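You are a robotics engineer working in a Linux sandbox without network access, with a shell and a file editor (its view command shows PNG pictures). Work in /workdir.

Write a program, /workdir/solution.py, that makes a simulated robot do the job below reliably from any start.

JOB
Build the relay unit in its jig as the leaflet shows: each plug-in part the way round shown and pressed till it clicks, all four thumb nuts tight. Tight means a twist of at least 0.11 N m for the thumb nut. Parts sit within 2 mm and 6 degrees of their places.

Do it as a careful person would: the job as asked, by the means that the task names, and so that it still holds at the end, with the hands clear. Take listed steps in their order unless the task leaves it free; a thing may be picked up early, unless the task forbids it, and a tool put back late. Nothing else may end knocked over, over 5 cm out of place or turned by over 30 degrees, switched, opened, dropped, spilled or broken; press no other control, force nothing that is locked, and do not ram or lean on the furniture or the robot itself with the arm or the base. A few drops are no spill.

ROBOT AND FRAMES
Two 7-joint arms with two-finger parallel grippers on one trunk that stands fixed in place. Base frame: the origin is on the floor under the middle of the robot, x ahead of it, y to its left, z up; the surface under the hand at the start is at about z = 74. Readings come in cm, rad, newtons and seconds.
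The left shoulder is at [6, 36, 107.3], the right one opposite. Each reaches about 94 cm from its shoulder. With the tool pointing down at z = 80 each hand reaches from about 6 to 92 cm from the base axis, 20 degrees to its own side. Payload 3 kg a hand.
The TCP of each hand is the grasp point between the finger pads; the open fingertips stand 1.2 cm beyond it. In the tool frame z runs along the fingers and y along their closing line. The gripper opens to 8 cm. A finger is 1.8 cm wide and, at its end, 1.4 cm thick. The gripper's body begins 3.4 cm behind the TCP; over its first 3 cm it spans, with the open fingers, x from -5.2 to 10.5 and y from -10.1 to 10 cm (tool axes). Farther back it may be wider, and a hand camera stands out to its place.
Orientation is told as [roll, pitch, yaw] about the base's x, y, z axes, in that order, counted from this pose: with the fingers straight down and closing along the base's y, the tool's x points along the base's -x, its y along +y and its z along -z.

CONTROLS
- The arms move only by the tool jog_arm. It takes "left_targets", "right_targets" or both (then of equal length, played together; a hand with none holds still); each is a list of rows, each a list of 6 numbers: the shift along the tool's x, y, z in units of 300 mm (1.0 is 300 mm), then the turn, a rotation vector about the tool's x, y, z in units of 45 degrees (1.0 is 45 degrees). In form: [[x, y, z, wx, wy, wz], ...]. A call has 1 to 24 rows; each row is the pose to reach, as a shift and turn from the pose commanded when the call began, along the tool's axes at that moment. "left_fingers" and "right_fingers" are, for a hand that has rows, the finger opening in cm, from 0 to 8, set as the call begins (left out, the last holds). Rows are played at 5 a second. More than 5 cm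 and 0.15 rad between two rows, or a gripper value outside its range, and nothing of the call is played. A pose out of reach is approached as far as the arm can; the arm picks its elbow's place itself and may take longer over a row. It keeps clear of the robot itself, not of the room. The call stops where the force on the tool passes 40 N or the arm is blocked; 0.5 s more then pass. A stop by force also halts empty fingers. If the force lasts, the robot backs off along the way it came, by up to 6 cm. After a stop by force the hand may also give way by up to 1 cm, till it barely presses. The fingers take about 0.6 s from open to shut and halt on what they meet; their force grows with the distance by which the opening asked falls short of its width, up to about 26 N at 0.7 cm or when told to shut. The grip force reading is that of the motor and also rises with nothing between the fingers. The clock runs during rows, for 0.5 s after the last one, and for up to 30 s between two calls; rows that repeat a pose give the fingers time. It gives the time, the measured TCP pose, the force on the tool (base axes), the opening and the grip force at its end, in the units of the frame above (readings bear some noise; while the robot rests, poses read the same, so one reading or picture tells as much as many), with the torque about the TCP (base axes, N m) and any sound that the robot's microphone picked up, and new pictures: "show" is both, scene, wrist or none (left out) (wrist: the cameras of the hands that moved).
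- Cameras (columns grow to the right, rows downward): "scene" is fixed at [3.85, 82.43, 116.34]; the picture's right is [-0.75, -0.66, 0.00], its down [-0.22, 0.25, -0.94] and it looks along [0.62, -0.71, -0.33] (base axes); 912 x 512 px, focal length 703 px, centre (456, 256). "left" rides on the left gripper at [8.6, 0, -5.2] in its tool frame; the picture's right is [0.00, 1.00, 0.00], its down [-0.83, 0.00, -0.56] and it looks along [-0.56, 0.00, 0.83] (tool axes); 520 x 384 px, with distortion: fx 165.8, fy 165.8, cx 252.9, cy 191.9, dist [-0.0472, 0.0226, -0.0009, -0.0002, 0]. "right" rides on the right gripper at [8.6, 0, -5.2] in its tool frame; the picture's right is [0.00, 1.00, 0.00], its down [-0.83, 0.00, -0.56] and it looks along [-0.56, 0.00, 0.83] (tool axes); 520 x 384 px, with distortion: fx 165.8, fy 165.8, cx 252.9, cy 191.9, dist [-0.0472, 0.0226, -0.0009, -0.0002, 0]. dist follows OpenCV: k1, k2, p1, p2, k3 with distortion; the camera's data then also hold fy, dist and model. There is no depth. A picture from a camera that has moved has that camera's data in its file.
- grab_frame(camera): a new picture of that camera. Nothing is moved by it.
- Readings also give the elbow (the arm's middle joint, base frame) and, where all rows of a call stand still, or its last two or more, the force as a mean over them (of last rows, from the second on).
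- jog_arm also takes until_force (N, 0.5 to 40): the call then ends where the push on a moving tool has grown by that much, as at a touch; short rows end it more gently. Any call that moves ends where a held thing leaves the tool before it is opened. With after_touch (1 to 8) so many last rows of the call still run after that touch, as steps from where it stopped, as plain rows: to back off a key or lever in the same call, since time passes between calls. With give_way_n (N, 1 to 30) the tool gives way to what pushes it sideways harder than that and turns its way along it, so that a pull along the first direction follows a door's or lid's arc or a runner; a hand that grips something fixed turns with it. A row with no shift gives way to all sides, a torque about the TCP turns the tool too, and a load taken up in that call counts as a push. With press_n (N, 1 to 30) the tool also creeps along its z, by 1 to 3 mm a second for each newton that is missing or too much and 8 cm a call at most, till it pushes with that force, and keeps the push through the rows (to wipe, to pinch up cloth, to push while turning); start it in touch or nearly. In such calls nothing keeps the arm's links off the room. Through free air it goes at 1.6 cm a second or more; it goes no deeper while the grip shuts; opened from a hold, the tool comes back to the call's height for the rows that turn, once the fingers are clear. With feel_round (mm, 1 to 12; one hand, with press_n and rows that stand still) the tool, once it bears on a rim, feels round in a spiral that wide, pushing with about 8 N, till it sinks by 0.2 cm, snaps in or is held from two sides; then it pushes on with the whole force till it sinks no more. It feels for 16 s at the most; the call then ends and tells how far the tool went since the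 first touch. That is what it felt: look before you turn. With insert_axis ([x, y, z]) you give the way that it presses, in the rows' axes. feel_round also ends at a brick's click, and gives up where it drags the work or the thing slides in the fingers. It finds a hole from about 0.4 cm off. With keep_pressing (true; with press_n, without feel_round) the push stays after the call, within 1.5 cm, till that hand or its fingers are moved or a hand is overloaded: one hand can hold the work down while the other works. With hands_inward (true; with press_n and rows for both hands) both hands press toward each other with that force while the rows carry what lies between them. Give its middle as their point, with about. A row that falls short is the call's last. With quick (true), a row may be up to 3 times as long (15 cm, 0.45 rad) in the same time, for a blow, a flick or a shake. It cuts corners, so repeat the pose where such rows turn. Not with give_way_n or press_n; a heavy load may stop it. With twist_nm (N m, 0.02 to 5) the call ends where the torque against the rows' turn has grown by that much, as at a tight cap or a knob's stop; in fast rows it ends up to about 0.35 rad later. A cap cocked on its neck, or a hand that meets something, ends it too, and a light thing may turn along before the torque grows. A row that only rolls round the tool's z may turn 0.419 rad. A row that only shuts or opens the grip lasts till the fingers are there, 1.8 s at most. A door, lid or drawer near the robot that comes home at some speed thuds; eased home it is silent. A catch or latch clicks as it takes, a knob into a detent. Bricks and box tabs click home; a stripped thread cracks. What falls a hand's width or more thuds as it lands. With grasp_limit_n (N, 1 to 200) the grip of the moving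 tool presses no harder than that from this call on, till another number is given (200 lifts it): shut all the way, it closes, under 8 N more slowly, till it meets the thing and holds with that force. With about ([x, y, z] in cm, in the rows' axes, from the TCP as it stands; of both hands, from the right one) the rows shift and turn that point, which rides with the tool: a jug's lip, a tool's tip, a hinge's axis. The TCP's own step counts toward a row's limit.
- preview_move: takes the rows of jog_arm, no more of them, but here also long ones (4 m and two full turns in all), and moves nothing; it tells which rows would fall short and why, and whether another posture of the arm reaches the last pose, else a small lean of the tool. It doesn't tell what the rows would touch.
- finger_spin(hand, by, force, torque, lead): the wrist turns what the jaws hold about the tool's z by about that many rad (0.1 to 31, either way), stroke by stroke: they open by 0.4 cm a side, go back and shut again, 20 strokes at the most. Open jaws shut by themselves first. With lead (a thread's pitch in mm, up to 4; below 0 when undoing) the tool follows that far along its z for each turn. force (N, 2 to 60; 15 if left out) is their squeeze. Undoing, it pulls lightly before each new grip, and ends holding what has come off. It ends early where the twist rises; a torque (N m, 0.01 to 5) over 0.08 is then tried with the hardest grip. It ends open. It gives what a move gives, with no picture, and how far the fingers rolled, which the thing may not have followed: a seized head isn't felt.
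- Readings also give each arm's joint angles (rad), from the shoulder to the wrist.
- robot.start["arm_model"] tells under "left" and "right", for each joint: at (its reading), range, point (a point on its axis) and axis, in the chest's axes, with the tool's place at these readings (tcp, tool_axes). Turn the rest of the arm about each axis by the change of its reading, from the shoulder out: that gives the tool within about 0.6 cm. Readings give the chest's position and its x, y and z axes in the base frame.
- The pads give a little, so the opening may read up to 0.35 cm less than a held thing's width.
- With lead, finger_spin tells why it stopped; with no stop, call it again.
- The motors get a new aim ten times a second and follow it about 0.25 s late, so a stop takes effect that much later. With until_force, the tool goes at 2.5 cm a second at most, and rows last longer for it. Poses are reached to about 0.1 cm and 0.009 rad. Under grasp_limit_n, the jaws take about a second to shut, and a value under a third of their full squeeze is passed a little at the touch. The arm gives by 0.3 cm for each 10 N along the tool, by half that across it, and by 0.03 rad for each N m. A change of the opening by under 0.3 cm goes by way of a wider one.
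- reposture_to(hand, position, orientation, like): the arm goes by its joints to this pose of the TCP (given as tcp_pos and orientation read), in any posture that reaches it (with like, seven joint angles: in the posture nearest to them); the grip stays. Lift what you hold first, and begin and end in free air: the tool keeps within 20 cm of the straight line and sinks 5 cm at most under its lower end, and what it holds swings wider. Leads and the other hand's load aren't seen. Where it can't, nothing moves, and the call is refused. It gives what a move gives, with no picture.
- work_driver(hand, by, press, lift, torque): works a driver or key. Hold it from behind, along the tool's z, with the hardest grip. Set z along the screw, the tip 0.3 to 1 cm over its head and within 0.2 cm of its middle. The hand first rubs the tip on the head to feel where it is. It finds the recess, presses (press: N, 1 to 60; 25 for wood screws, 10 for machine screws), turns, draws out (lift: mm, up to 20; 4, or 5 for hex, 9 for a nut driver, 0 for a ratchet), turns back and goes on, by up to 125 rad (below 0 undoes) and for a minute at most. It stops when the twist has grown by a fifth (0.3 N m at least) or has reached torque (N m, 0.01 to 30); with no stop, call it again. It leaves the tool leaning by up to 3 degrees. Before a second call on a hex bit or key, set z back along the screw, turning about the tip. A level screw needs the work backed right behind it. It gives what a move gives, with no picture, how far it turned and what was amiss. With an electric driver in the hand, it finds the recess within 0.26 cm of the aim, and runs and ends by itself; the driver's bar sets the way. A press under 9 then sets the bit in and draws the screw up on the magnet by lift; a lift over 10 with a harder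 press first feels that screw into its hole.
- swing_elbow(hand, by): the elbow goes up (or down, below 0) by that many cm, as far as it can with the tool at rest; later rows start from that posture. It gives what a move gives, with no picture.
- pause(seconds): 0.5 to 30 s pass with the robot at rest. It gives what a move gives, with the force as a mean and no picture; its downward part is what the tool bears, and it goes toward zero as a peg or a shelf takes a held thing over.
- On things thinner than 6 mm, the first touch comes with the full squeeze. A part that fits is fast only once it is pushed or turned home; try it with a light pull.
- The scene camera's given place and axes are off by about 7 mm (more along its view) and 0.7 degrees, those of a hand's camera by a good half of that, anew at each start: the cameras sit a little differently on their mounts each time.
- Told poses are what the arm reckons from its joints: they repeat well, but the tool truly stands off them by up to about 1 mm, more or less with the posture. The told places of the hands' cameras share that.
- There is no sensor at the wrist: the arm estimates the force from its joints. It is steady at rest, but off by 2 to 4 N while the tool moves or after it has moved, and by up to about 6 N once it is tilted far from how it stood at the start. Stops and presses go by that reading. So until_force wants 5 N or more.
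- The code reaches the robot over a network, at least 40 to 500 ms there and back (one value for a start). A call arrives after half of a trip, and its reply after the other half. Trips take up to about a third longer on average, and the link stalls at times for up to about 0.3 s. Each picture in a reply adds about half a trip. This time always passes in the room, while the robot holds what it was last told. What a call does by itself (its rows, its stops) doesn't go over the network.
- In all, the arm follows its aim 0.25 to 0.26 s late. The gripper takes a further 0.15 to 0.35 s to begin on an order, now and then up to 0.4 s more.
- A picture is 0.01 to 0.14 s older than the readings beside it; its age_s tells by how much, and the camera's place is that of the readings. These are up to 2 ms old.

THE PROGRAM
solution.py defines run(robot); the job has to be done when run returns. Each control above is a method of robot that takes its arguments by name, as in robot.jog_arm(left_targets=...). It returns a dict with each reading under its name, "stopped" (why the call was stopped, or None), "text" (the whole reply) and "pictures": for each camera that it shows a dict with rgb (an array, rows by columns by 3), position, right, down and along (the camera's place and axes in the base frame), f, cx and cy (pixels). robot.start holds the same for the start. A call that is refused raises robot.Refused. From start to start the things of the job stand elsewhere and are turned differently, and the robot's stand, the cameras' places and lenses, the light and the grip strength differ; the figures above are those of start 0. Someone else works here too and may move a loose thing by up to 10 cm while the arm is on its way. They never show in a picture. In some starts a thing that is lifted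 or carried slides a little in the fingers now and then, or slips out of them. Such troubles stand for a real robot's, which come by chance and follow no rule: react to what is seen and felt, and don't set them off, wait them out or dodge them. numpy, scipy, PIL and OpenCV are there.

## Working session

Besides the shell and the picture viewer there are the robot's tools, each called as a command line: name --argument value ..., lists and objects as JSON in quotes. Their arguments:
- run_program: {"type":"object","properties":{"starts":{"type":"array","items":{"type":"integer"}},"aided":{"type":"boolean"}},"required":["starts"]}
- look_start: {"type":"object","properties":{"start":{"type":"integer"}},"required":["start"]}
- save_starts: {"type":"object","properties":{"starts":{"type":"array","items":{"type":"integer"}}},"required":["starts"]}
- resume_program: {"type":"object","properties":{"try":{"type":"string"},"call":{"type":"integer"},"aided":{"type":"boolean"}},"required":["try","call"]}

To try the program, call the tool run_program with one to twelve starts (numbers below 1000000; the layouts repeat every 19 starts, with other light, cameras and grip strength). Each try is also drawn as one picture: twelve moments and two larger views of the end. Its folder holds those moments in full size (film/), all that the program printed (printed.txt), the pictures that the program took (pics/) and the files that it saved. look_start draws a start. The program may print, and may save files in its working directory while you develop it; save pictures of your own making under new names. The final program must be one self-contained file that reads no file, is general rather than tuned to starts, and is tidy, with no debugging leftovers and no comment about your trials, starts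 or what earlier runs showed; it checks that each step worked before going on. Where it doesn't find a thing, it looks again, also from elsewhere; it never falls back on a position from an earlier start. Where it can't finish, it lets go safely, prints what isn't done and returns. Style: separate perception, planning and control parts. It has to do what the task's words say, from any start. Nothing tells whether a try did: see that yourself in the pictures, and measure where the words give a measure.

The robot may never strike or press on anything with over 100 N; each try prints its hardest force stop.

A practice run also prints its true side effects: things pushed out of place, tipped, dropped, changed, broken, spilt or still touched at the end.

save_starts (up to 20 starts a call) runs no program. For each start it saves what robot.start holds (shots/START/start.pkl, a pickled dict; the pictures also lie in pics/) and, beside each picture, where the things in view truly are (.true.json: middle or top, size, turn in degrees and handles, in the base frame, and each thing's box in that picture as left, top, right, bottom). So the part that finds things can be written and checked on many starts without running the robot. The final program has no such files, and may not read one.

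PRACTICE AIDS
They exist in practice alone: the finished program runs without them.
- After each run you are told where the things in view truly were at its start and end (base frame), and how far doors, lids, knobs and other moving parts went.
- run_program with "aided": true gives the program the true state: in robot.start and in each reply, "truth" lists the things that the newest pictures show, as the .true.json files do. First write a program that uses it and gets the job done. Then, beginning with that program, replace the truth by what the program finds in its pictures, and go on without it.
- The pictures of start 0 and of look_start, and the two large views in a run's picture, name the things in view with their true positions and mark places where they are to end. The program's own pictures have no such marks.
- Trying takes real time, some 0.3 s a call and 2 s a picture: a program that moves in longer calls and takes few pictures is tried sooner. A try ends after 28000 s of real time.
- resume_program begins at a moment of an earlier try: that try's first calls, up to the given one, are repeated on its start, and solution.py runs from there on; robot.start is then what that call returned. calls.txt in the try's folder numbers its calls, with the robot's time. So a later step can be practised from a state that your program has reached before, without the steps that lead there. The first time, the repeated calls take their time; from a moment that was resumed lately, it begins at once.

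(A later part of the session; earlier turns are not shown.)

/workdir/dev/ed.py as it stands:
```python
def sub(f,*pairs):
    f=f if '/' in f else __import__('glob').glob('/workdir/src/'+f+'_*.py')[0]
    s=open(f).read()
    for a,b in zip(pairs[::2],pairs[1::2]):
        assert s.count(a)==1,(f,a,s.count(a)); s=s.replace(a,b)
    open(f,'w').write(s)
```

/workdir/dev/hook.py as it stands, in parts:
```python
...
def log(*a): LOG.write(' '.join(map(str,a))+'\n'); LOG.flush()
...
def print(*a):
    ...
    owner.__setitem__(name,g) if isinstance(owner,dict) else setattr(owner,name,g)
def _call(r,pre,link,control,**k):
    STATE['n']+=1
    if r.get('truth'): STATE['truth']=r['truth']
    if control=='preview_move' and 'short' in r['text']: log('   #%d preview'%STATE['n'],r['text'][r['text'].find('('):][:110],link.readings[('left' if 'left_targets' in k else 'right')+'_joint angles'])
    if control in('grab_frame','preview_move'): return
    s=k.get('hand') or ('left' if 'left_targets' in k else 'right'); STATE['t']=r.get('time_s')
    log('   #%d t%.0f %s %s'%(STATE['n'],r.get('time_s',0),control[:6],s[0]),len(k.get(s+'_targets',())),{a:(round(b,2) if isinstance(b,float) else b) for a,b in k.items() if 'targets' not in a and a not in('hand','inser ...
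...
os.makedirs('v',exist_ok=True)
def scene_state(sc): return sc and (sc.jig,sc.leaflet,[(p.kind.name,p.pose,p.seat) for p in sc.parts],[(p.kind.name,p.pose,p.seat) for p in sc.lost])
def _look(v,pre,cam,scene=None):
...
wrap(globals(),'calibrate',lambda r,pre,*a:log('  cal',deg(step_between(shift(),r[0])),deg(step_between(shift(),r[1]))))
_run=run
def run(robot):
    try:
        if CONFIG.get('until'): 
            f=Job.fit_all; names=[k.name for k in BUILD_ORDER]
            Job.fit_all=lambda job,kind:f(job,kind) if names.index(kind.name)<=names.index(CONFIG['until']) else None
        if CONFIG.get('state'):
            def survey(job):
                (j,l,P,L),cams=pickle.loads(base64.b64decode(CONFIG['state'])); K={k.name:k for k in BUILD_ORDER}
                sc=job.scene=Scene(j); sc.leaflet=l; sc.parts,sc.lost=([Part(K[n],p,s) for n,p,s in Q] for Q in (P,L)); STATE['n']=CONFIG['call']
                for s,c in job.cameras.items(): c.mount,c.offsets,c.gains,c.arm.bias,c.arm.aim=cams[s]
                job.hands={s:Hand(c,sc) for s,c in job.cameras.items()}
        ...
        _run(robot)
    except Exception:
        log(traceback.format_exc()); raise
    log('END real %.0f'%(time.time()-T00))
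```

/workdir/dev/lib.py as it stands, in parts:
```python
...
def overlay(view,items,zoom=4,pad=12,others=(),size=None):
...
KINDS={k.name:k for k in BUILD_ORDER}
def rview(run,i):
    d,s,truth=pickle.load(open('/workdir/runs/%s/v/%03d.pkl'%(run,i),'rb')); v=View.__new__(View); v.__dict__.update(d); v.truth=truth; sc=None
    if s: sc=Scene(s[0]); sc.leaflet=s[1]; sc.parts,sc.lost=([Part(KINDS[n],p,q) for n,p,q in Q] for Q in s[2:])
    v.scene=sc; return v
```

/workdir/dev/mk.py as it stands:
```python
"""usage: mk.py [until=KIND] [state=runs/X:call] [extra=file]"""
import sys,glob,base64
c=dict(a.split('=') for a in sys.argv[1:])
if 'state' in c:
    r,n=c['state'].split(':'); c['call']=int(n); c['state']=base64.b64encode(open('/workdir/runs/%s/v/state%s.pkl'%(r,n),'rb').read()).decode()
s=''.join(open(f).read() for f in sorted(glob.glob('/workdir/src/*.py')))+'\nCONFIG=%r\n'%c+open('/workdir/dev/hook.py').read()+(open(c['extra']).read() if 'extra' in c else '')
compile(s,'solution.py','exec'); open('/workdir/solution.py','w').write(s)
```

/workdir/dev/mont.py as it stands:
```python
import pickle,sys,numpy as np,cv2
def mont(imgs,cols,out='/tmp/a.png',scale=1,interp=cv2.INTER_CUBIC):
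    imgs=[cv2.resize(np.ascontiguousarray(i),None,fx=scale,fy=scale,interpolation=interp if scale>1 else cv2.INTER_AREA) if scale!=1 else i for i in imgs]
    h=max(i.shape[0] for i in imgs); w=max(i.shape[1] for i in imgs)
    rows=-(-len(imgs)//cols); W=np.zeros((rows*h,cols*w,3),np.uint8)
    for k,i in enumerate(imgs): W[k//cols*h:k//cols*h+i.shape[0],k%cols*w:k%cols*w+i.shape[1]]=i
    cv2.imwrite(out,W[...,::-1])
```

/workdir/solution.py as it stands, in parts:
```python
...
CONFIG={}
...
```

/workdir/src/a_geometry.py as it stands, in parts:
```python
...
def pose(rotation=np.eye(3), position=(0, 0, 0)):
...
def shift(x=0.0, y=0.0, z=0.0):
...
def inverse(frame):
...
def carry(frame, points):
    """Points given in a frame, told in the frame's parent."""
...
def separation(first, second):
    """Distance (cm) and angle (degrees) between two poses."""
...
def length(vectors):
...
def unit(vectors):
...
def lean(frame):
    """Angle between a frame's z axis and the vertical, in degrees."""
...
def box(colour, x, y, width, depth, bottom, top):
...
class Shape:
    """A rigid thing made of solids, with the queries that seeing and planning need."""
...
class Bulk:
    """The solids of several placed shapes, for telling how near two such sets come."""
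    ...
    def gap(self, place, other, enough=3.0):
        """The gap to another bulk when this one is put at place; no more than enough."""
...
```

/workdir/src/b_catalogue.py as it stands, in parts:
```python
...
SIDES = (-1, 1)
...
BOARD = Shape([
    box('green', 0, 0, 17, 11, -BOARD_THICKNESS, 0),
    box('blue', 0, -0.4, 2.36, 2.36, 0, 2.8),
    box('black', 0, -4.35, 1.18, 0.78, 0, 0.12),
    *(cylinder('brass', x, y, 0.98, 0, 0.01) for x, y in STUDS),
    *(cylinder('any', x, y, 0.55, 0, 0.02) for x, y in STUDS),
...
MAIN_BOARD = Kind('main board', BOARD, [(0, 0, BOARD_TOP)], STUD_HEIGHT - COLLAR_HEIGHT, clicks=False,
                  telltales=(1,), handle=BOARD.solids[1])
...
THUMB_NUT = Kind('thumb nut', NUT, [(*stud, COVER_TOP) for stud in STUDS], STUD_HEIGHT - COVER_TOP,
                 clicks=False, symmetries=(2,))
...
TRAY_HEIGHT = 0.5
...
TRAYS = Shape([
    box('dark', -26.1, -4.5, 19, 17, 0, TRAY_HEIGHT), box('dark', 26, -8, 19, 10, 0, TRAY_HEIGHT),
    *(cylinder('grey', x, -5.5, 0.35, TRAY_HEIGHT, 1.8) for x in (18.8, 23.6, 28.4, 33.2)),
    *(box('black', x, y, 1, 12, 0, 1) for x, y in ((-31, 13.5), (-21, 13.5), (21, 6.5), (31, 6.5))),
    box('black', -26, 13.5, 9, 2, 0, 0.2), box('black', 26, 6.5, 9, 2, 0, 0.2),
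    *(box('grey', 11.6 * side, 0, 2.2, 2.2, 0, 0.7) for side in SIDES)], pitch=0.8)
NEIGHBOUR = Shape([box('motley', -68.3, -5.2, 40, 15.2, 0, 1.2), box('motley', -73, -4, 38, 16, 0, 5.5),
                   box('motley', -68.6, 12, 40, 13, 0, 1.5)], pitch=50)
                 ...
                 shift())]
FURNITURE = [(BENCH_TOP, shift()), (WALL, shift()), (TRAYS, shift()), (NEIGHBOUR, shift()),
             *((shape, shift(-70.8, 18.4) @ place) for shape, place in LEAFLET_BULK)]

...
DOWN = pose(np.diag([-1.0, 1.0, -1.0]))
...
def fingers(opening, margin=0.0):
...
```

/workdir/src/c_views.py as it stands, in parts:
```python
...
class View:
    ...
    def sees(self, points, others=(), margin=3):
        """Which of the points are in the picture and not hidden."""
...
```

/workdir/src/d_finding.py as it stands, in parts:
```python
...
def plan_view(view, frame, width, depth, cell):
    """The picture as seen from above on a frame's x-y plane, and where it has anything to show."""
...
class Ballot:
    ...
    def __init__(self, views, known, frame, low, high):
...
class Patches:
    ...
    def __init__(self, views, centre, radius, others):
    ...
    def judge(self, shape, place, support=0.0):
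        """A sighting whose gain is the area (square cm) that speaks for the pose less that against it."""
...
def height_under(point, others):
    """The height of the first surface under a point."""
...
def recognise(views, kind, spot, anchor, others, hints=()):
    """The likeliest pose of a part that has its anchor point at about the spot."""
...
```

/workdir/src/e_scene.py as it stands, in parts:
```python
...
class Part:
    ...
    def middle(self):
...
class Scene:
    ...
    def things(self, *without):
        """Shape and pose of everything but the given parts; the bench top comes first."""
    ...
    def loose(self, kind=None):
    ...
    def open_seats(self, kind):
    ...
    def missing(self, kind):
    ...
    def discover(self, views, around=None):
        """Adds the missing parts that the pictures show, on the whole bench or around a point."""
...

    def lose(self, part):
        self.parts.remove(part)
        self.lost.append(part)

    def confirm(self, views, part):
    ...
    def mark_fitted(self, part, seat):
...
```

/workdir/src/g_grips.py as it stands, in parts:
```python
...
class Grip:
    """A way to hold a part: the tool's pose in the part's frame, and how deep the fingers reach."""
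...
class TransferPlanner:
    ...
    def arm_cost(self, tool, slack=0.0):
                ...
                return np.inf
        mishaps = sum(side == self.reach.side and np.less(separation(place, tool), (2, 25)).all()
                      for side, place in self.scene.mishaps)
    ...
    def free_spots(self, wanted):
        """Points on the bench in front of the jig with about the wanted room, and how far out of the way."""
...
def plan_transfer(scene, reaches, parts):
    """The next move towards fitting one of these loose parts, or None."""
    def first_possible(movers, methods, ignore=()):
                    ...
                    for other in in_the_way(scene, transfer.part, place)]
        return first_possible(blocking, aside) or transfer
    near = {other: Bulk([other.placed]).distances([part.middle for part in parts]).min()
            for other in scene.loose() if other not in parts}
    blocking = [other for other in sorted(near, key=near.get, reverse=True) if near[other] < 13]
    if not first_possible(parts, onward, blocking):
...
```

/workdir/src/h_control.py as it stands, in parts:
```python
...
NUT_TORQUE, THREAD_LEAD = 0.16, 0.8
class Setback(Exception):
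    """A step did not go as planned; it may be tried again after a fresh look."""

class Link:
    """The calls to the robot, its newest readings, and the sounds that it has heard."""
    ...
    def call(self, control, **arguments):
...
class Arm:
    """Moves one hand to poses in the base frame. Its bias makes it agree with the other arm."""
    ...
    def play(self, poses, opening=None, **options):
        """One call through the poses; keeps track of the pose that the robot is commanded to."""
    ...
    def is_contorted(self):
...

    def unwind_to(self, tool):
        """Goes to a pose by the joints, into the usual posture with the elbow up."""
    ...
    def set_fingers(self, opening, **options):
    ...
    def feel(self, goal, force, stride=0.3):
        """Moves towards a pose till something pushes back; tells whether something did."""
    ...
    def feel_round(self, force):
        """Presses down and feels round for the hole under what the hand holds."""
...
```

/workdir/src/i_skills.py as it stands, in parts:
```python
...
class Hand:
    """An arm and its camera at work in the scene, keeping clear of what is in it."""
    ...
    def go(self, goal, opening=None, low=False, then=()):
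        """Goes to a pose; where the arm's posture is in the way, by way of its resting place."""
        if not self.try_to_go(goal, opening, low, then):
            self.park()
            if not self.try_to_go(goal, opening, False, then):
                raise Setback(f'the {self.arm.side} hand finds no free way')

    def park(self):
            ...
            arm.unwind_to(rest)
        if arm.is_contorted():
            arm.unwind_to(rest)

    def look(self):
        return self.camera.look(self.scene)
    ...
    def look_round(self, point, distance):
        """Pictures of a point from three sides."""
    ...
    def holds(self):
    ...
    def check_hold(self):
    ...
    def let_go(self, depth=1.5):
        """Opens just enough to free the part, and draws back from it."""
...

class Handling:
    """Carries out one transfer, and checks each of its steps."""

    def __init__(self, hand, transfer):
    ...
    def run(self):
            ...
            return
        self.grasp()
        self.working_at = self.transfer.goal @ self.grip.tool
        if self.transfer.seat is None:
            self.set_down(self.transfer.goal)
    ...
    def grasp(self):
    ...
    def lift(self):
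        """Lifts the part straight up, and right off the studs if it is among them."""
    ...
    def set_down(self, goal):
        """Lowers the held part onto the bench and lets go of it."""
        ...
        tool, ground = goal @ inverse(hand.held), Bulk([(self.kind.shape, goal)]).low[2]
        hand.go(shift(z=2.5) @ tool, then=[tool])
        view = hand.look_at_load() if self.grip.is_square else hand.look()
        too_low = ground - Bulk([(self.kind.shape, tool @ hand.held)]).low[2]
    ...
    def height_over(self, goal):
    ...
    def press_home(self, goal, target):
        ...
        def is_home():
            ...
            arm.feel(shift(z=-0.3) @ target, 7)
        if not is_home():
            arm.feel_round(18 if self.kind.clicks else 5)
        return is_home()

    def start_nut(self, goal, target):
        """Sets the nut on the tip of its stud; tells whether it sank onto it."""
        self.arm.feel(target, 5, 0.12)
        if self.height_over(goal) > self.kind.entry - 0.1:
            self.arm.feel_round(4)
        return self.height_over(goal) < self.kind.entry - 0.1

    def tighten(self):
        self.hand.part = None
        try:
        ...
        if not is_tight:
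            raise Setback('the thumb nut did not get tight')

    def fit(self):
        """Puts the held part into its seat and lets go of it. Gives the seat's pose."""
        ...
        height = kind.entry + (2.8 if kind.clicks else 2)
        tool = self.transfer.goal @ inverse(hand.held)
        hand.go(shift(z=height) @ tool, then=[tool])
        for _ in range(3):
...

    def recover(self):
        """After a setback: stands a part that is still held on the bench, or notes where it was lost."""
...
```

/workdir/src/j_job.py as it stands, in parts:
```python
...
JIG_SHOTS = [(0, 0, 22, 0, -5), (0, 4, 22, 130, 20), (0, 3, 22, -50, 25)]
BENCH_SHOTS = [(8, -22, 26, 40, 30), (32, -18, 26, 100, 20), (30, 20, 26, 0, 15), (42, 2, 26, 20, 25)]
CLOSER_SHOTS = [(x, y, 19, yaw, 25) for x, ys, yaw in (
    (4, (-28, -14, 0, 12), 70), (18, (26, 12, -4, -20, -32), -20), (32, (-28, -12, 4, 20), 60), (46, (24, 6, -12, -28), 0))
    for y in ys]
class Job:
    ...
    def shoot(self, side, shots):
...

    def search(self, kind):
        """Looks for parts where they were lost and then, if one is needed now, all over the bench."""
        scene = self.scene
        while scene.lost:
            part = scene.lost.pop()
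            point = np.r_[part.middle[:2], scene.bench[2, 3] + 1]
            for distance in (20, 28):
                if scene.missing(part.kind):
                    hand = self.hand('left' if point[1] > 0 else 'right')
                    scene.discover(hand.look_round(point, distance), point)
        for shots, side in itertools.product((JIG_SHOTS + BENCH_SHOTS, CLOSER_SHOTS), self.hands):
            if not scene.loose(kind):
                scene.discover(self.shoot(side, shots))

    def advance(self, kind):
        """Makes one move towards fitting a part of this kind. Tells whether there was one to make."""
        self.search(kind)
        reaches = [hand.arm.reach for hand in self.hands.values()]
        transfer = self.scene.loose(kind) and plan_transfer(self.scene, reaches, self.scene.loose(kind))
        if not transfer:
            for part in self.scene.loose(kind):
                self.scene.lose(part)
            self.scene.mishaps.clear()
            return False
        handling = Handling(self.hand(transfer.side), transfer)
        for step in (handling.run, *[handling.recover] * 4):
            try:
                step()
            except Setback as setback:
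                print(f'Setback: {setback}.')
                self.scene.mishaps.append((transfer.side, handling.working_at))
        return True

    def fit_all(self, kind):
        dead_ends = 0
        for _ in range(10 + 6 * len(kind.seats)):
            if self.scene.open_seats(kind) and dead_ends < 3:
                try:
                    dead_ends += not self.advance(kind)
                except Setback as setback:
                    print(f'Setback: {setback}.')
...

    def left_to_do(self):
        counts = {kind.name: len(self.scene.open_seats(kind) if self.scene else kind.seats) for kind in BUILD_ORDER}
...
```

```bash
cd /workdir && cat > /tmp/e.py <<'E'
import sys; sys.path.insert(0,'/workdir/dev')
from ed import sub
sub('a','''    def __init__(self, placed):
        solids = [(solid, place) for shape, place in placed for solid in shape.solids
                  if solid.half.min() > 0.03]''','''    def __init__(self, placed, with_pins=True):
        solids = [(solid, place) for shape, place in placed for solid in shape.solids
                  if solid.half.min() > 0.03 and (with_pins or solid.half[:2].max() > 0.3)]''')
sub('d','''    """A part's pose, and how well the pictures' colours and edges bear it out."""
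    pose: np.ndarray
    gain: float
    area: float
    support: float = 0.0
''','''    """A part's pose, how well the pictures' colours and edges bear it out, and how well it rests."""
    pose: np.ndarray
    gain: float
    area: float
    support: float = 0.0
    footing: float = 1.0
''',
'''        return self.support + min(self.gain / max(self.area, 1) - 0.15, 0) * 2
''','''        return self.support + 2 * min(self.gain / max(self.area, 1) - 0.15, 0) - 0.4 * (1 - self.footing)
''',
'''(0.1 + self.support) * (1.2 if lean(self.pose) < 30 else 1)
''','''(0.1 + self.support) * self.footing * (1.15 if lean(self.pose) < 30 else 1)


def footing(bulk, place, ground):
    """How credible a pose is: 1 where it rests on the ground, less where afloat or sunk into it."""
    if all(bulk.gap(shift(*0.2 * (Z + aside)) @ place, ground, 0.1) < -0.03 for aside in (0, X, -X, Y, -Y)):
        return 0.4
    return 0.75 if bulk.gap(place, ground, 0.4) > 0.25 else 1.0
''',
'''    ground = height_under(spot + 0.2 * Z, others)
''','''    level, ground, bulk = height_under(spot + 0.2 * Z, others), Bulk(others, False), Bulk([(shape, shift())])
''',
'''[:, 2].min() - ground
''','''[:, 2].min() - level
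''',
'''        return patches.judge(shape, fit.pose, fit.support)

    guesses''','''        return replace(patches.judge(shape, fit.pose, fit.support), footing=footing(bulk, fit.pose, ground))

    guesses''')
sub('a','import dataclass, field','import dataclass, field, replace')
E
python3 /tmp/e.py; cat > dev/t_conf.py <<'E'
"""re-run every logged confirm of some runs; print those that differ from the log or are doubtful"""
import sys,re; sys.path.insert(0,'/workdir/dev')
from lib import *
for run in sys.argv[1:]:
    n=0
    for l in open('/workdir/runs/%s/log.txt'%run):
        m=re.match(r'  PLAN \w+ ([a-z ]+) \[([^\]]*)\]',l)
        if m: name,mid=m[1],np.array(m[2].split(),float)
        m=re.match(r'  confirm v (\[[^\]]*\]) q(\S+) .*\[([^\]]*)\] lean (\d+)',l)
        if m:
            vs=[rview(run,i) for i in eval(m[1])]; sc=vs[-1].scene; n+=1
            if n>36: break
            p=min(sc.loose(KINDS[name]),key=lambda p:length(p.middle-mid)); a=p.kind.shape.solids[p.kind.telltales[0]].centre
            s=recognise(vs,p.kind,carry(p.pose,a),a,sc.things(p),[p.pose]); c=carry(s.pose,p.kind.shape.middle)
            if s.footing<1 or s.quality<.72 or abs(lean(s.pose)-int(m[4]))>5 or length(c-np.array(m[3].split(),float))>.1: print(run,m[1],name,'was',m[2],m[3],m[4],'now q%.2f f%.2f'%(s.quality,s.footing),c.round(2),round(lean(s.pose)))
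E
(python3 dev/t_conf.py 014_start2 014_start17 > /tmp/o1 & python3 dev/t_conf.py 014_start4 014_start0 >/tmp/o2; wait; cat /tmp/o1 /tmp/o2); ls /tmp/cal.pkl
```

```text
014_start2 [87, 88] thumb nut was 0.25  47.36 -19.31  74.64 0 now q0.25 f1.00 [ 47.36 -19.31  74.64] 0
014_start2 [112, 113] thumb nut was 0.81  46.58 -15.62  74.21 0 now q0.94 f1.00 [ 46.56 -15.62  74.62] 180
014_start2 [116] thumb nut was 0.86  55.6  -18.91  80.72 0 now q0.99 f1.00 [ 55.5  -18.85  81.25] 180
014_start2 [117, 118] thumb nut was 0.80  55.62 -18.88  80.68 0 now q0.91 f1.00 [ 55.61 -18.88  81.09] 180
014_start2 [119] thumb nut was 0.89  55.63 -18.94  80.69 0 now q0.88 f1.00 [ 55.66 -18.88  80.62] 0
014_start2 [120] thumb nut was 0.90  55.59 -18.84  80.68 0 now q0.88 f1.00 [ 55.59 -18.75  80.58] 0
014_start2 [121, 122] thumb nut was 0.90  55.64 -18.85  80.68 0 now q0.97 f1.00 [ 55.66 -18.85  81.09] 180
014_start2 [123] thumb nut was 0.86  55.57 -18.72  80.62 0 now q0.99 f1.00 [ 55.64 -18.68  81.09] 180
014_start2 [128] thumb nut was 0.86  55.52 -18.9   80.65 0 now q0.95 f1.00 [ 55.58 -18.93  81.11] 180
014_start2 [131] thumb nut was 0.86  55.6  -18.72  80.73 0 now q0.98 f1.00 [ 55.61 -18.73  81.1 ] 180
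014_start2 [132, 133] thumb nut was 0.90  55.55 -18.78  80.69 0 now q1.00 f1.00 [ 55.56 -18.78  81.09] 180
014_start2 [134] thumb nut was 0.91  55.6  -18.88  80.76 0 now q1.00 f1.00 [ 55.62 -18.91  81.11] 180
014_start4 [52, 53] power converter was 0.27 45.72  7.61 75.64 0 now q0.17 f0.75 [45.72  7.61 75.64] 0
014_start4 [71, 72, 73, 74] terminal plug was 0.81 70.58 21.49 74.49 10 now q0.84 f1.00 [70.92 21.51 74.72] 90
014_start4 [79, 80, 81, 82] terminal plug was 0.80 70.67 21.48 74.45 0 now q0.82 f1.00 [70.88 21.49 74.73] 90
014_start4 [85, 86, 87, 88] terminal plug was 0.84 70.62 21.48 74.44 8 now q0.84 f1.00 [70.92 21.52 74.73] 90
014_start4 [89, 90, 91, 92] terminal plug was 0.84 70.48 21.44 74.41 14 now q0.83 f1.00 [70.83 21.47 74.71] 90
014_start4 [102, 103, 104, 105] terminal plug was 0.81 46.65 -4.13 74.45 0 now q0.88 f1.00 [46.83 -4.22 74.73] 90
014_start4 [106, 107] terminal plug was 0.91 46.45 -4.09 74.4  8 now q0.96 f1.00 [46.71 -4.22 74.73] 90
014_start0 [15, 16] main board was 0.84 71.67 46.03 75.75 4 now q0.60 f0.40 [71.67 46.03 75.75] 4
/tmp/cal.pkl
```

```bash
cd /workdir && (python3 dev/t_find.py 0 1 2 3 4 5 6 8 > /tmp/o1 2>&1 & python3 dev/t_find.py 9 11 12 13 14 15 17 >/tmp/o2 2>&1; wait; cat /tmp/o1 /tmp/o2 | grep -vE 'leaflet| t [0-9]')
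```

```text
0  main board [71.6 46.  75.9] m0.34 s0.87 lean4
1  power converter [89.5  7.  75.3] m0.47 s0.68 lean0
3  guard cover [ 65.6 -37.2  75.6] m0.43 s0.84 lean4
3  red fuse [56.8 20.3 75.8] m0.32 s0.62 lean0
3  logic card [55.8 22.5 76.2] m0.18 s0.72 lean0
5  main board [55.3 37.5 75.9] m0.34 s0.83 lean4
5 BAD thumb nut [ 46.1 -35.9  74.9] m0.30 s0.74 lean90
8 BAD thumb nut [ 63.1 -18.3  74.7] m0.41 s0.81 lean22
11  spacer [ 62.8 -18.4  74.6] m0.42 s0.75 lean90
15  logic card [55.8 17.7 76.2] m0.23 s0.68 lean0
15 BAD thumb nut [ 47.9 -11.6  74.6] m0.43 s0.91 lean13
15  power converter [50.3 19.5 75.7] m0.29 s0.56 lean0
```

```bash
cd /workdir && cat > /tmp/t.py <<'E'
import sys; sys.path.insert(0,'/workdir/dev')
from lib import *
v=rview('014_start0',16); sc=v.scene; p=sc.loose(MAIN_BOARD)[0]; b=Bulk([(BOARD,shift())])
for s,q in sc.things(p):
    for so in s.solids:
        if so.half.min()>.03:
            g=b.gap(shift(z=.2)@p.pose,Bulk([(Shape([so],50),q)]),.3)
            if g<0.05: print(so.colour,so.centre,so.half,g)
print(carry(inverse(sc.bench)@p.pose,np.array([(a*8.5,c*5.5,-.16) for a in SIDES for c in SIDES])))
w=rview('014_start0',15)
mont([overlay(x,[p.placed,(Shape(TRAYS.solids[6:8],.5),sc.bench)],size=640) for x in (w,v)],2)
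E
python3 /tmp/t.py
```

```text
motley [-68.3  -5.2   0.6] [20.   7.6  0.6] -0.23346102237701416
[[-38.158  -7.894   0.133]
 [-48.987  -6.082   0.798]
 [-35.365   8.873  -0.087]
 [-46.194  10.686   0.578]]
```

View /tmp/a.png

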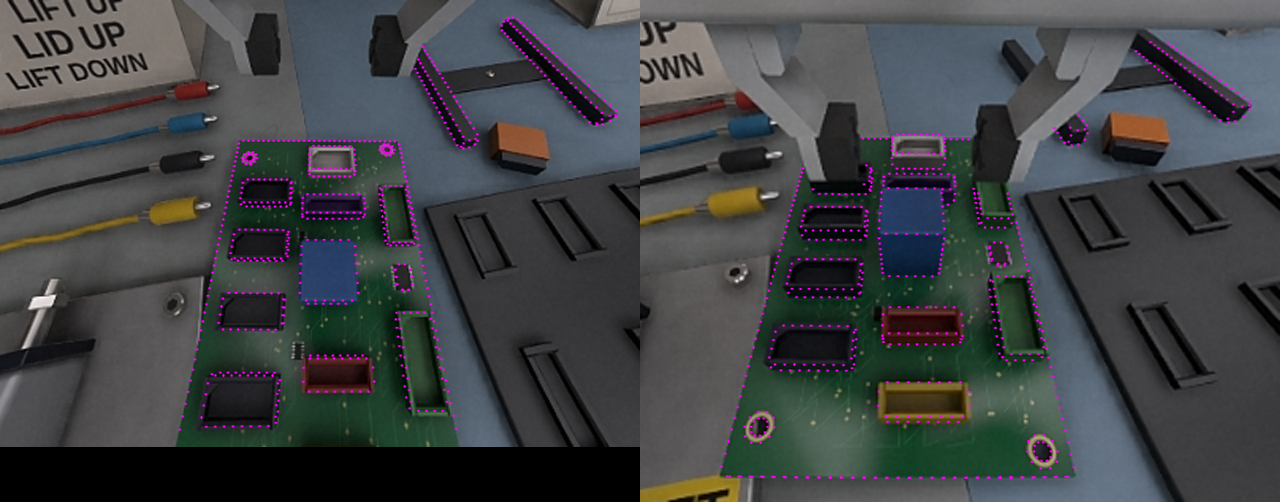

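```bash
cd /workdir && cat > /tmp/e.py <<'E'
import sys; sys.path.insert(0,'/workdir/dev')
from ed import sub
sub('a','placed, with_pins=True):','placed, keep=lambda solid: True):',' and (with_pins or solid.half[:2].max() > 0.3)]',' and keep(solid)]')
sub('d','''    level, ground, bulk = height_under(spot + 0.2 * Z, others), Bulk(others, False), Bulk([(shape, shift())])
''','''    level, bulk = height_under(spot + 0.2 * Z, others), Bulk([(shape, shift())])
    ground = Bulk(others, can_bear)
''','''def footing(''','''def can_bear(solid):
    """Whether a solid stops a part: pins pass through holes, and motley boxes only mark room to keep out of."""
    return solid.half[:2].max() > 0.3 and solid.colour != 'motley'


def footing(''')
E
python3 /tmp/e.py; python3 dev/t_find.py 0 3 5 | grep -vE 'leaflet| t [0-9]'; cat > /tmp/t.py <<'E'
import sys; sys.path.insert(0,'/workdir/dev')
from lib import *
best=[]
for run in ('014_start0','014_start17','014_start4','014_start2'):
    for i in range(15,75):
        v=rview(run,i); b=v.scene.bench; c=carry(b,(-26.1,-4.5,.5))
        pts=carry(b,np.array([(-26.1+x,-4.5+y,.6) for x in (-8,-4,0,4,8) for y in (-7,0,7)]))
        best.append((v.sees(pts).mean()**3*unit(v.eye-c)[2]**2/length(v.eye-c),run,i))
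best.sort(reverse=True); ims=[]; print(best[:4])
for _,run,i in best[:2]:
    v=rview(run,i); rgb,_,_=plan_view(v,v.scene.bench@shift(-26,-4.5,.8),20,18,1/30)
    im=np.clip(rgb[::-1]*2.4,0,255).astype(np.uint8).copy()
    for k in range(0,21,2): cv2.putText(im,str(k-10),(k*30-6,12),0,.35,(255,255,0),1); cv2.putText(im,str(9-k),(0,k*30+4),0,.35,(255,255,0),1)
    for a in range(0,21):
        for c in range(0,19): cv2.circle(im,(a*30,c*30),1,(255,255,0),-1)
    ims.append(im)
mont(ims,2)
E
python3 /tmp/t.py
```

```text
3  guard cover [ 65.6 -37.2  75.6] m0.43 s0.84 lean4
3  red fuse [56.8 20.3 75.8] m0.32 s0.62 lean0
3  logic card [55.8 22.5 76.2] m0.18 s0.72 lean0
5 BAD thumb nut [ 46.1 -35.9  74.9] m0.30 s0.74 lean90
[(np.float64(0.034805753054368734), '014_start0', 66), (np.float64(0.03400187975885503), '014_start0', 24), (np.float64(0.03386151113968392), '014_start17', 54), (np.float64(0.033283515299651734), '014_start4', 62)]
```

View /tmp/a.png

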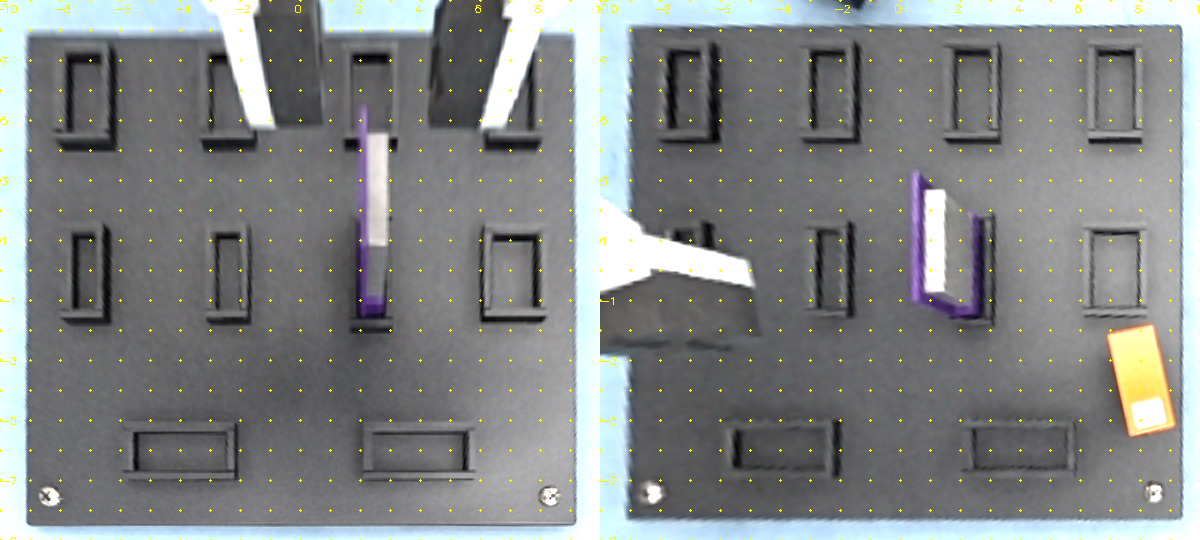

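```bash
cd /workdir && cat > /tmp/t.py <<'E'
import sys; sys.path.insert(0,'/workdir/dev')
from lib import *
def rim(x,y,w,d,h,t): return [box('dark',x+s*(w-t)/2,y,t,d,.5,h) for s in SIDES]+[box('dark',x,y+s*(d-t)/2,w,t,.5,h) for s in SIDES]
ims=[]
for h in (.8,1.0):
  S=Shape([so for x,y,w,d in [*((x,6,1.75,3.15) for x in (-7.2,-2.4,2.4,7.2)),(-7.2,0,1.35,3.15),(-2.4,0,1.35,3.15),(2.4,0,1.35,3.75),(7.2,0,1.95,3.05),(-4,-6,3.55,1.75),(4,-6,3.55,1.75)] for so in rim(x-26,y-4.5,w,d,h,.3)],.4)
  v=rview('014_start0',16); ims.append(overlay(v,[(S,v.scene.bench)],size=560))
mont(ims,2)
E
python3 /tmp/t.py
```

```text
(no output)
```

View /tmp/a.png

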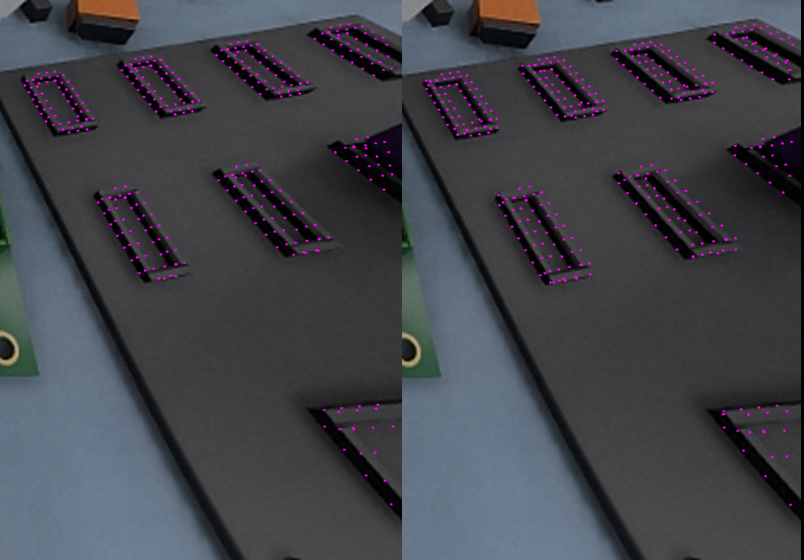

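```bash
cd /workdir && cat > /tmp/e.py <<'E'
import sys,re; sys.path.insert(0,'/workdir/dev')
from ed import sub
sub('b',"box('dark', -26.1, -4.5, 19, 17, 0, TRAY_HEIGHT), box('dark', 26, -8, 19, 10, 0, TRAY_HEIGHT),","box('dark', -26, -4.5, 19, 17, -1, TRAY_HEIGHT), box('dark', 26, -8, 19, 10, -1, TRAY_HEIGHT),",
"NEIGHBOUR = Shape(","""POCKETS = [*((x, 6, 1.75, 3.15) for x in (-7.2, -2.4, 2.4, 7.2)), (-7.2, 0, 1.35, 3.15), (-2.4, 0, 1.35, 3.15),
           (2.4, 0, 1.35, 3.75), (7.2, 0, 1.95, 3.05), (-4, -6, 3.55, 1.75), (4, -6, 3.55, 1.75)]
POCKET_RIMS = Shape([
    box('dark', x + a * (width - 0.3) / 2, y + b * (depth - 0.3) / 2, 0.3 if a else width, 0.3 if b else depth,
        TRAY_HEIGHT, 0.93)
    for x, y, width, depth in POCKETS for a, b in ((1, 0), (-1, 0), (0, 1), (0, -1))], pitch=50)
NEIGHBOUR = Shape(""",
"(TRAYS, shift()), (NEIGHBOUR, shift()),\n             *(","(TRAYS, shift()), (POCKET_RIMS, shift(-26, -4.5)),\n             (NEIGHBOUR, shift()), *(")
sub('e','''    def lose(self, part):
        self.parts.remove(part)
        self.lost.append(part)
''','''    def lose(self, part, since=None):
        """Notes where to look for a part: at its last place, and along its way from an earlier one."""
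        way = (part.pose if since is None else since)[:2, 3] - part.pose[:2, 3]
        self.parts.remove(part)
        self.lost += [(part.kind, np.r_[part.middle[:2] + share * way, self.bench[2, 3] + 1])
                      for share in np.linspace(0, 1, 1 + int(np.ceil((length(way) - 6) / 20)))]
''')
sub('g',"np.less(separation(place, tool), (2, 25)).all()","np.less(separation(place, tool), (2 + lean(tool @ DOWN) / 5, 25)).all()")
sub('h','''class Link:''','''class DeadEnd(Setback):
    """A setback that another try is unlikely to mend."""


class Link:''','''    def unwind_to(''','''    def raise_elbow(self):
        self.link.call('swing_elbow', hand=self.side, by=20)
        self.aim = self.tool

    def unwind_to(''')
s=open('/workdir/src/i_skills.py').read()
s=s[:s.index('    def recover(self):')]+'''    def resting_places(self):
        """Poses on the bench in which the held part can be left, the most useful first."""
        planner, grip = self.planner(), Grip(inverse(self.hand.held), self.arm.opening, self.grip.depth, 0)
        spots = planner.free_spots(self.kind.shape.radius + 3)
        for rest in (*[self.transfer.goal] * 3, self.origin, self.origin, DOWN @ self.hand.held):
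            _, goal, _ = planner.set_down(spots, grip, pose(rest[:3, :3]))
            if goal is not None:
                yield goal
        yield self.origin

    def take_stock(self):
        """Notes a mishap, and the loss of the part if it has left the fingers. Tells whether it is still held."""
        hand = self.hand
        self.scene.mishaps.append((self.arm.side, self.working_at))
        if hand.part:
            self.arm.set_fingers(0)
            self.part.pose = self.arm.tool @ hand.held
            if not hand.holds():
                hand.part = None
                self.scene.lose(self.part, self.origin)
        return hand.part is not None

    def recover(self):
        """Frees the hand after a setback, by standing a part that it still holds on the bench."""
        if not self.take_stock():
            return
        with contextlib.suppress(Setback):
            self.lift()
        for goal in self.resting_places():
            with contextlib.suppress(Setback):
                self.set_down(goal)
                return
            if not self.take_stock():
                return
        self.hand.put_down_here()
'''
open('/workdir/src/i_skills.py','w').write(s)
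sub('i','''        """Goes to a pose; where the arm's posture is in the way, by way of its resting place."""
        if not self.try_to_go(goal, opening, low, then):
            self.park()
            if not self.try_to_go(goal, opening, False, then):
                raise Setback(f'the {self.arm.side} hand finds no free way')
''','''        """Goes to a pose; where the arm's posture is in the way, it mends that first."""
        if self.try_to_go(goal, opening, low, then):
            return
        if self.part:
            self.arm.raise_elbow()
        else:
            self.park()
        if not self.try_to_go(goal, opening, False, then):
            raise Setback(f'the {self.arm.side} hand finds no free way')
''','''        if arm.is_contorted():
            arm.unwind_to(rest)
''','''        if arm.is_contorted():
            with contextlib.suppress(Setback):
                arm.unwind_to(rest)
''','''

class Handling:''','''
    def put_down_here(self):
        """Lowers the held part onto whatever is under it, and lets go."""
        self.arm.feel(shift(z=self.scene.bench[2, 3] - self.arm.aim[2, 3]) @ self.arm.aim, 5)
        self.let_go()


class Handling:''','''        self.grasp()
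        self.working_at = self.transfer.goal @ self.grip.tool
''','''        self.grasp()
''','''        hand.go(shift(z=2.5) @ tool, then=[tool])
''','''        self.working_at = tool
        hand.go(shift(z=2.5) @ tool, then=[tool])
''','''        tool = self.transfer.goal @ inverse(hand.held)
''','''        tool = self.working_at = self.transfer.goal @ inverse(hand.held)
''','''        if not is_home():
            arm.feel_round(''','''        if not is_home():
            self.hand.check_hold()
            arm.feel_round(''','''        self.arm.feel(target, 5, 0.12)
        if self.height_over(goal) > self.kind.entry - 0.1:
            self.arm.feel_round(4)
''','''        self.arm.feel(target, 5, 0.12)
        self.hand.check_hold()
        if self.height_over(goal) > self.kind.entry - 0.1:
            self.arm.feel_round(4)
        if self.height_over(goal) < 0.15:
            raise Setback('the thumb nut does not meet the thread')
''',"raise Setback('the thumb nut did not get tight')","raise DeadEnd('the thumb nut did not get tight')")
s=open('/workdir/src/j_job.py').read()
s=s[:s.index('    def search(self')]+'''    def search(self, kind):
        """Looks for parts where they were lost and then, for those needed now, on the unit and all over the bench."""
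        scene = self.scene
        places, scene.lost = [*scene.lost, (kind, carry(scene.jig, 2 * Z))], []
        for distance, (wanted, point) in itertools.product((20, 15, 28), places):
            if scene.missing(wanted):
                scene.discover(self.hand('left' if point[1] > 0 else 'right').look_round(point, distance), point)
        for shots, side in itertools.product((JIG_SHOTS + BENCH_SHOTS, CLOSER_SHOTS), self.hands):
            if scene.missing(kind):
                scene.discover(self.shoot(side, shots))

    def advance(self, kind):
        """Makes one move towards fitting a part of this kind."""
        scene = self.scene
        self.search(kind)
        transfer = plan_transfer(scene, [hand.arm.reach for hand in self.hands.values()], scene.loose(kind))
        if transfer is None:
            for part in scene.loose(kind):
                scene.lose(part)
            scene.mishaps.clear()
            raise DeadEnd(f'no {kind.name} is found where it can be taken')
        handling = Handling(self.hand(transfer.side), transfer)
        try:
            handling.run()
        except Setback:
            handling.recover()
            raise

    def fit_all(self, kind):
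        dead_ends = 0
        for _ in range(12 + 6 * len(kind.seats)):
            if self.scene.open_seats(kind) and dead_ends < 3:
                try:
                    self.advance(kind)
                except Setback as setback:
                    print(f'Setback: {setback}.')
                    dead_ends += isinstance(setback, DeadEnd)
        if self.scene.open_seats(kind):
            raise Setback(f'a {kind.name} could not be fitted')

'''+s[s.index('    def left_to_do'):]
open('/workdir/src/j_job.py','w').write(s)
sub('g','''        return first_possible(blocking, aside) or transfer
''','''        return first_possible(blocking, aside) or transfer
    if not parts:
        return None
''')
sub('/workdir/dev/hook.py',"[(p.kind.name,p.pose,p.seat) for p in sc.lost])","[(k.name,p) for k,p in sc.lost])",
"sc.parts,sc.lost=([Part(K[n],p,s) for n,p,s in Q] for Q in (P,L));","sc.parts=[Part(K[n],p,s) for n,p,s in P]; sc.lost=[(K[q[0]],q[1] if len(q)==2 else q[1][:3,3]) for q in L];",
"    STATE['n']+=1\n","    STATE['n']+=1\n    if time.time()-T00>float(CONFIG.get('cap',2400)): raise Cap()\n",
"def _call(","class Cap(BaseException): pass\ndef _call(",
"    except Exception:\n","    except Cap: print('dev: time cap')\n    except Exception:\n",
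"_run=run\n",'''if CONFIG.get('drop'):
    RNG=np.random.default_rng(int(time.time()*1e6)%2**31); _go=Hand.try_to_go; _follow=Arm.follow
    def try_to_go(hand,*a,**k):
        p=hand.part; STATE['drop']=p and not p.kind.is_plate and getattr(p.kind,'drops',0)<(1+(len(p.kind.seats)>2)) and RNG.random()<float(CONFIG['drop'])/len(p.kind.seats)**.5 and p
        try: return _go(hand,*a,**k)
        finally: STATE['drop']=None
    def follow(arm,poses,opening=None,settle=1):
        p=STATE.pop('drop',None)
        if not p or len(poses)<6: return _follow(arm,poses,opening,settle)
        k=RNG.integers(1,len(poses)-2); p.kind.drops=getattr(p.kind,'drops',0)+1
        _follow(arm,poses[:k],None,0); log('  DROP',p.kind.name,'at',carry(poses[k+1],np.zeros(3)))
        arm.play(poses[k:k+6],arm.opening+.8); arm.set_fingers(0)
        t=arm.link.call('grab_frame',camera='scene').get('truth') or []
        log('  TRUTH',[(q['centre'],q['tilt']) for q in t if p.kind.name in q['name']])
        raise Setback('test drop')
    Hand.try_to_go=try_to_go; Arm.follow=follow
if CONFIG.get('nospin'):
    def _spin(arm,angle):
        arm.link.call('finger_spin',hand=arm.side,by=4,force=15,torque=NUT_TORQUE,lead=THREAD_LEAD); arm.aim=arm.tool; return True
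    Arm.spin=_spin; _cs=Handling.check_seated
    Handling.check_seated=lambda h,goal,seat:h.scene.mark_fitted(h.part,seat) if h.kind is THUMB_NUT else _cs(h,goal,seat)
_run=run
''')
sub('/workdir/dev/lib.py',"sc.parts,sc.lost=([Part(KINDS[n],p,q) for n,p,q in Q] for Q in s[2:])","sc.parts=[Part(KINDS[n],p,q) for n,p,q in s[2]]")
E
python3 /tmp/e.py && python3 dev/t_find.py 3 15 | grep -v leaflet; grep -h inhand runs/014_start{2,17,0,4}/log.txt | python3 -c "
import sys,re,numpy as np
for l in sys.stdin:
    m=np.array(re.findall(r'\[([^\]]*)\]',l)[1].split(),float)
    if abs(m).max()>.09: print(l.strip())"; grep -h -E 'home|nut on' runs/014_start{2,17,0}/log.txt | awk '{print $1,$2}' | sort | uniq -c; grep -c feel_round runs/014_start*/log.txt; python3 dev/mk.py drop=0.6 nospin=1 cap=1900
```

```text
3  guard cover [ 65.6 -37.2  75.6] m0.43 s0.84 lean4
3  red fuse [56.8 20.3 75.8] m0.30 s0.62 lean0
3 t 29
15  logic card [55.8 17.7 76.2] m0.24 s0.69 lean0
15 BAD thumb nut [ 47.9 -11.6  74.6] m0.43 s0.91 lean13
15  power converter [50.3 19.5 75.7] m0.29 s0.56 lean0
15 t 46
inhand v17 s0.83 [ 0.01 -0.06  0.3  -0.05  0.12 -0.1 ] origin moved [ 0.02 -0.05  0.3 ]
inhand v38 s0.87 [-0.    0.    0.37  0.01  0.1  -0.03] origin moved [0.   0.   0.37]
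     48 home True
     12 nut on
runs/014_start0/log.txt:2
runs/014_start17/log.txt:4
runs/014_start2/log.txt:3
runs/014_start4/log.txt:10
```

```bash
cd /workdir && python3 dev/mk.py nospin=1 cap=1500; cat > dev/sum.sh <<'E'
#!/bin/bash
# sum.sh RUNPREFIX : setbacks, stagings, drops
for d in /workdir/runs/$1*; do echo "--- $(basename $d)"; awk '/^   #/{n=$1} /^!!|STAGE|END|NONE|DROP|TRUTH|Error|home False|nut on False|SEATED False|thud/{print n,$0} /discover/{if(k++)print n,$0; else {sub(/.*missing/,"missing"); if($0!="missing []")print}}' $d/log.txt | sed -E "s/ +/ /g; s/Setback: //; s/\('STAGE', array\(//; s/^(#[0-9]+) #.*thud.*/\1 thud/; s/; the commanded pose.*//; s/discover \[[0-9, ]*\]/disc/; s/'//g" | cut -c1-150 | head -${2:-22}; done
E
chmod +x dev/sum.sh
```

```text
(no output)
```

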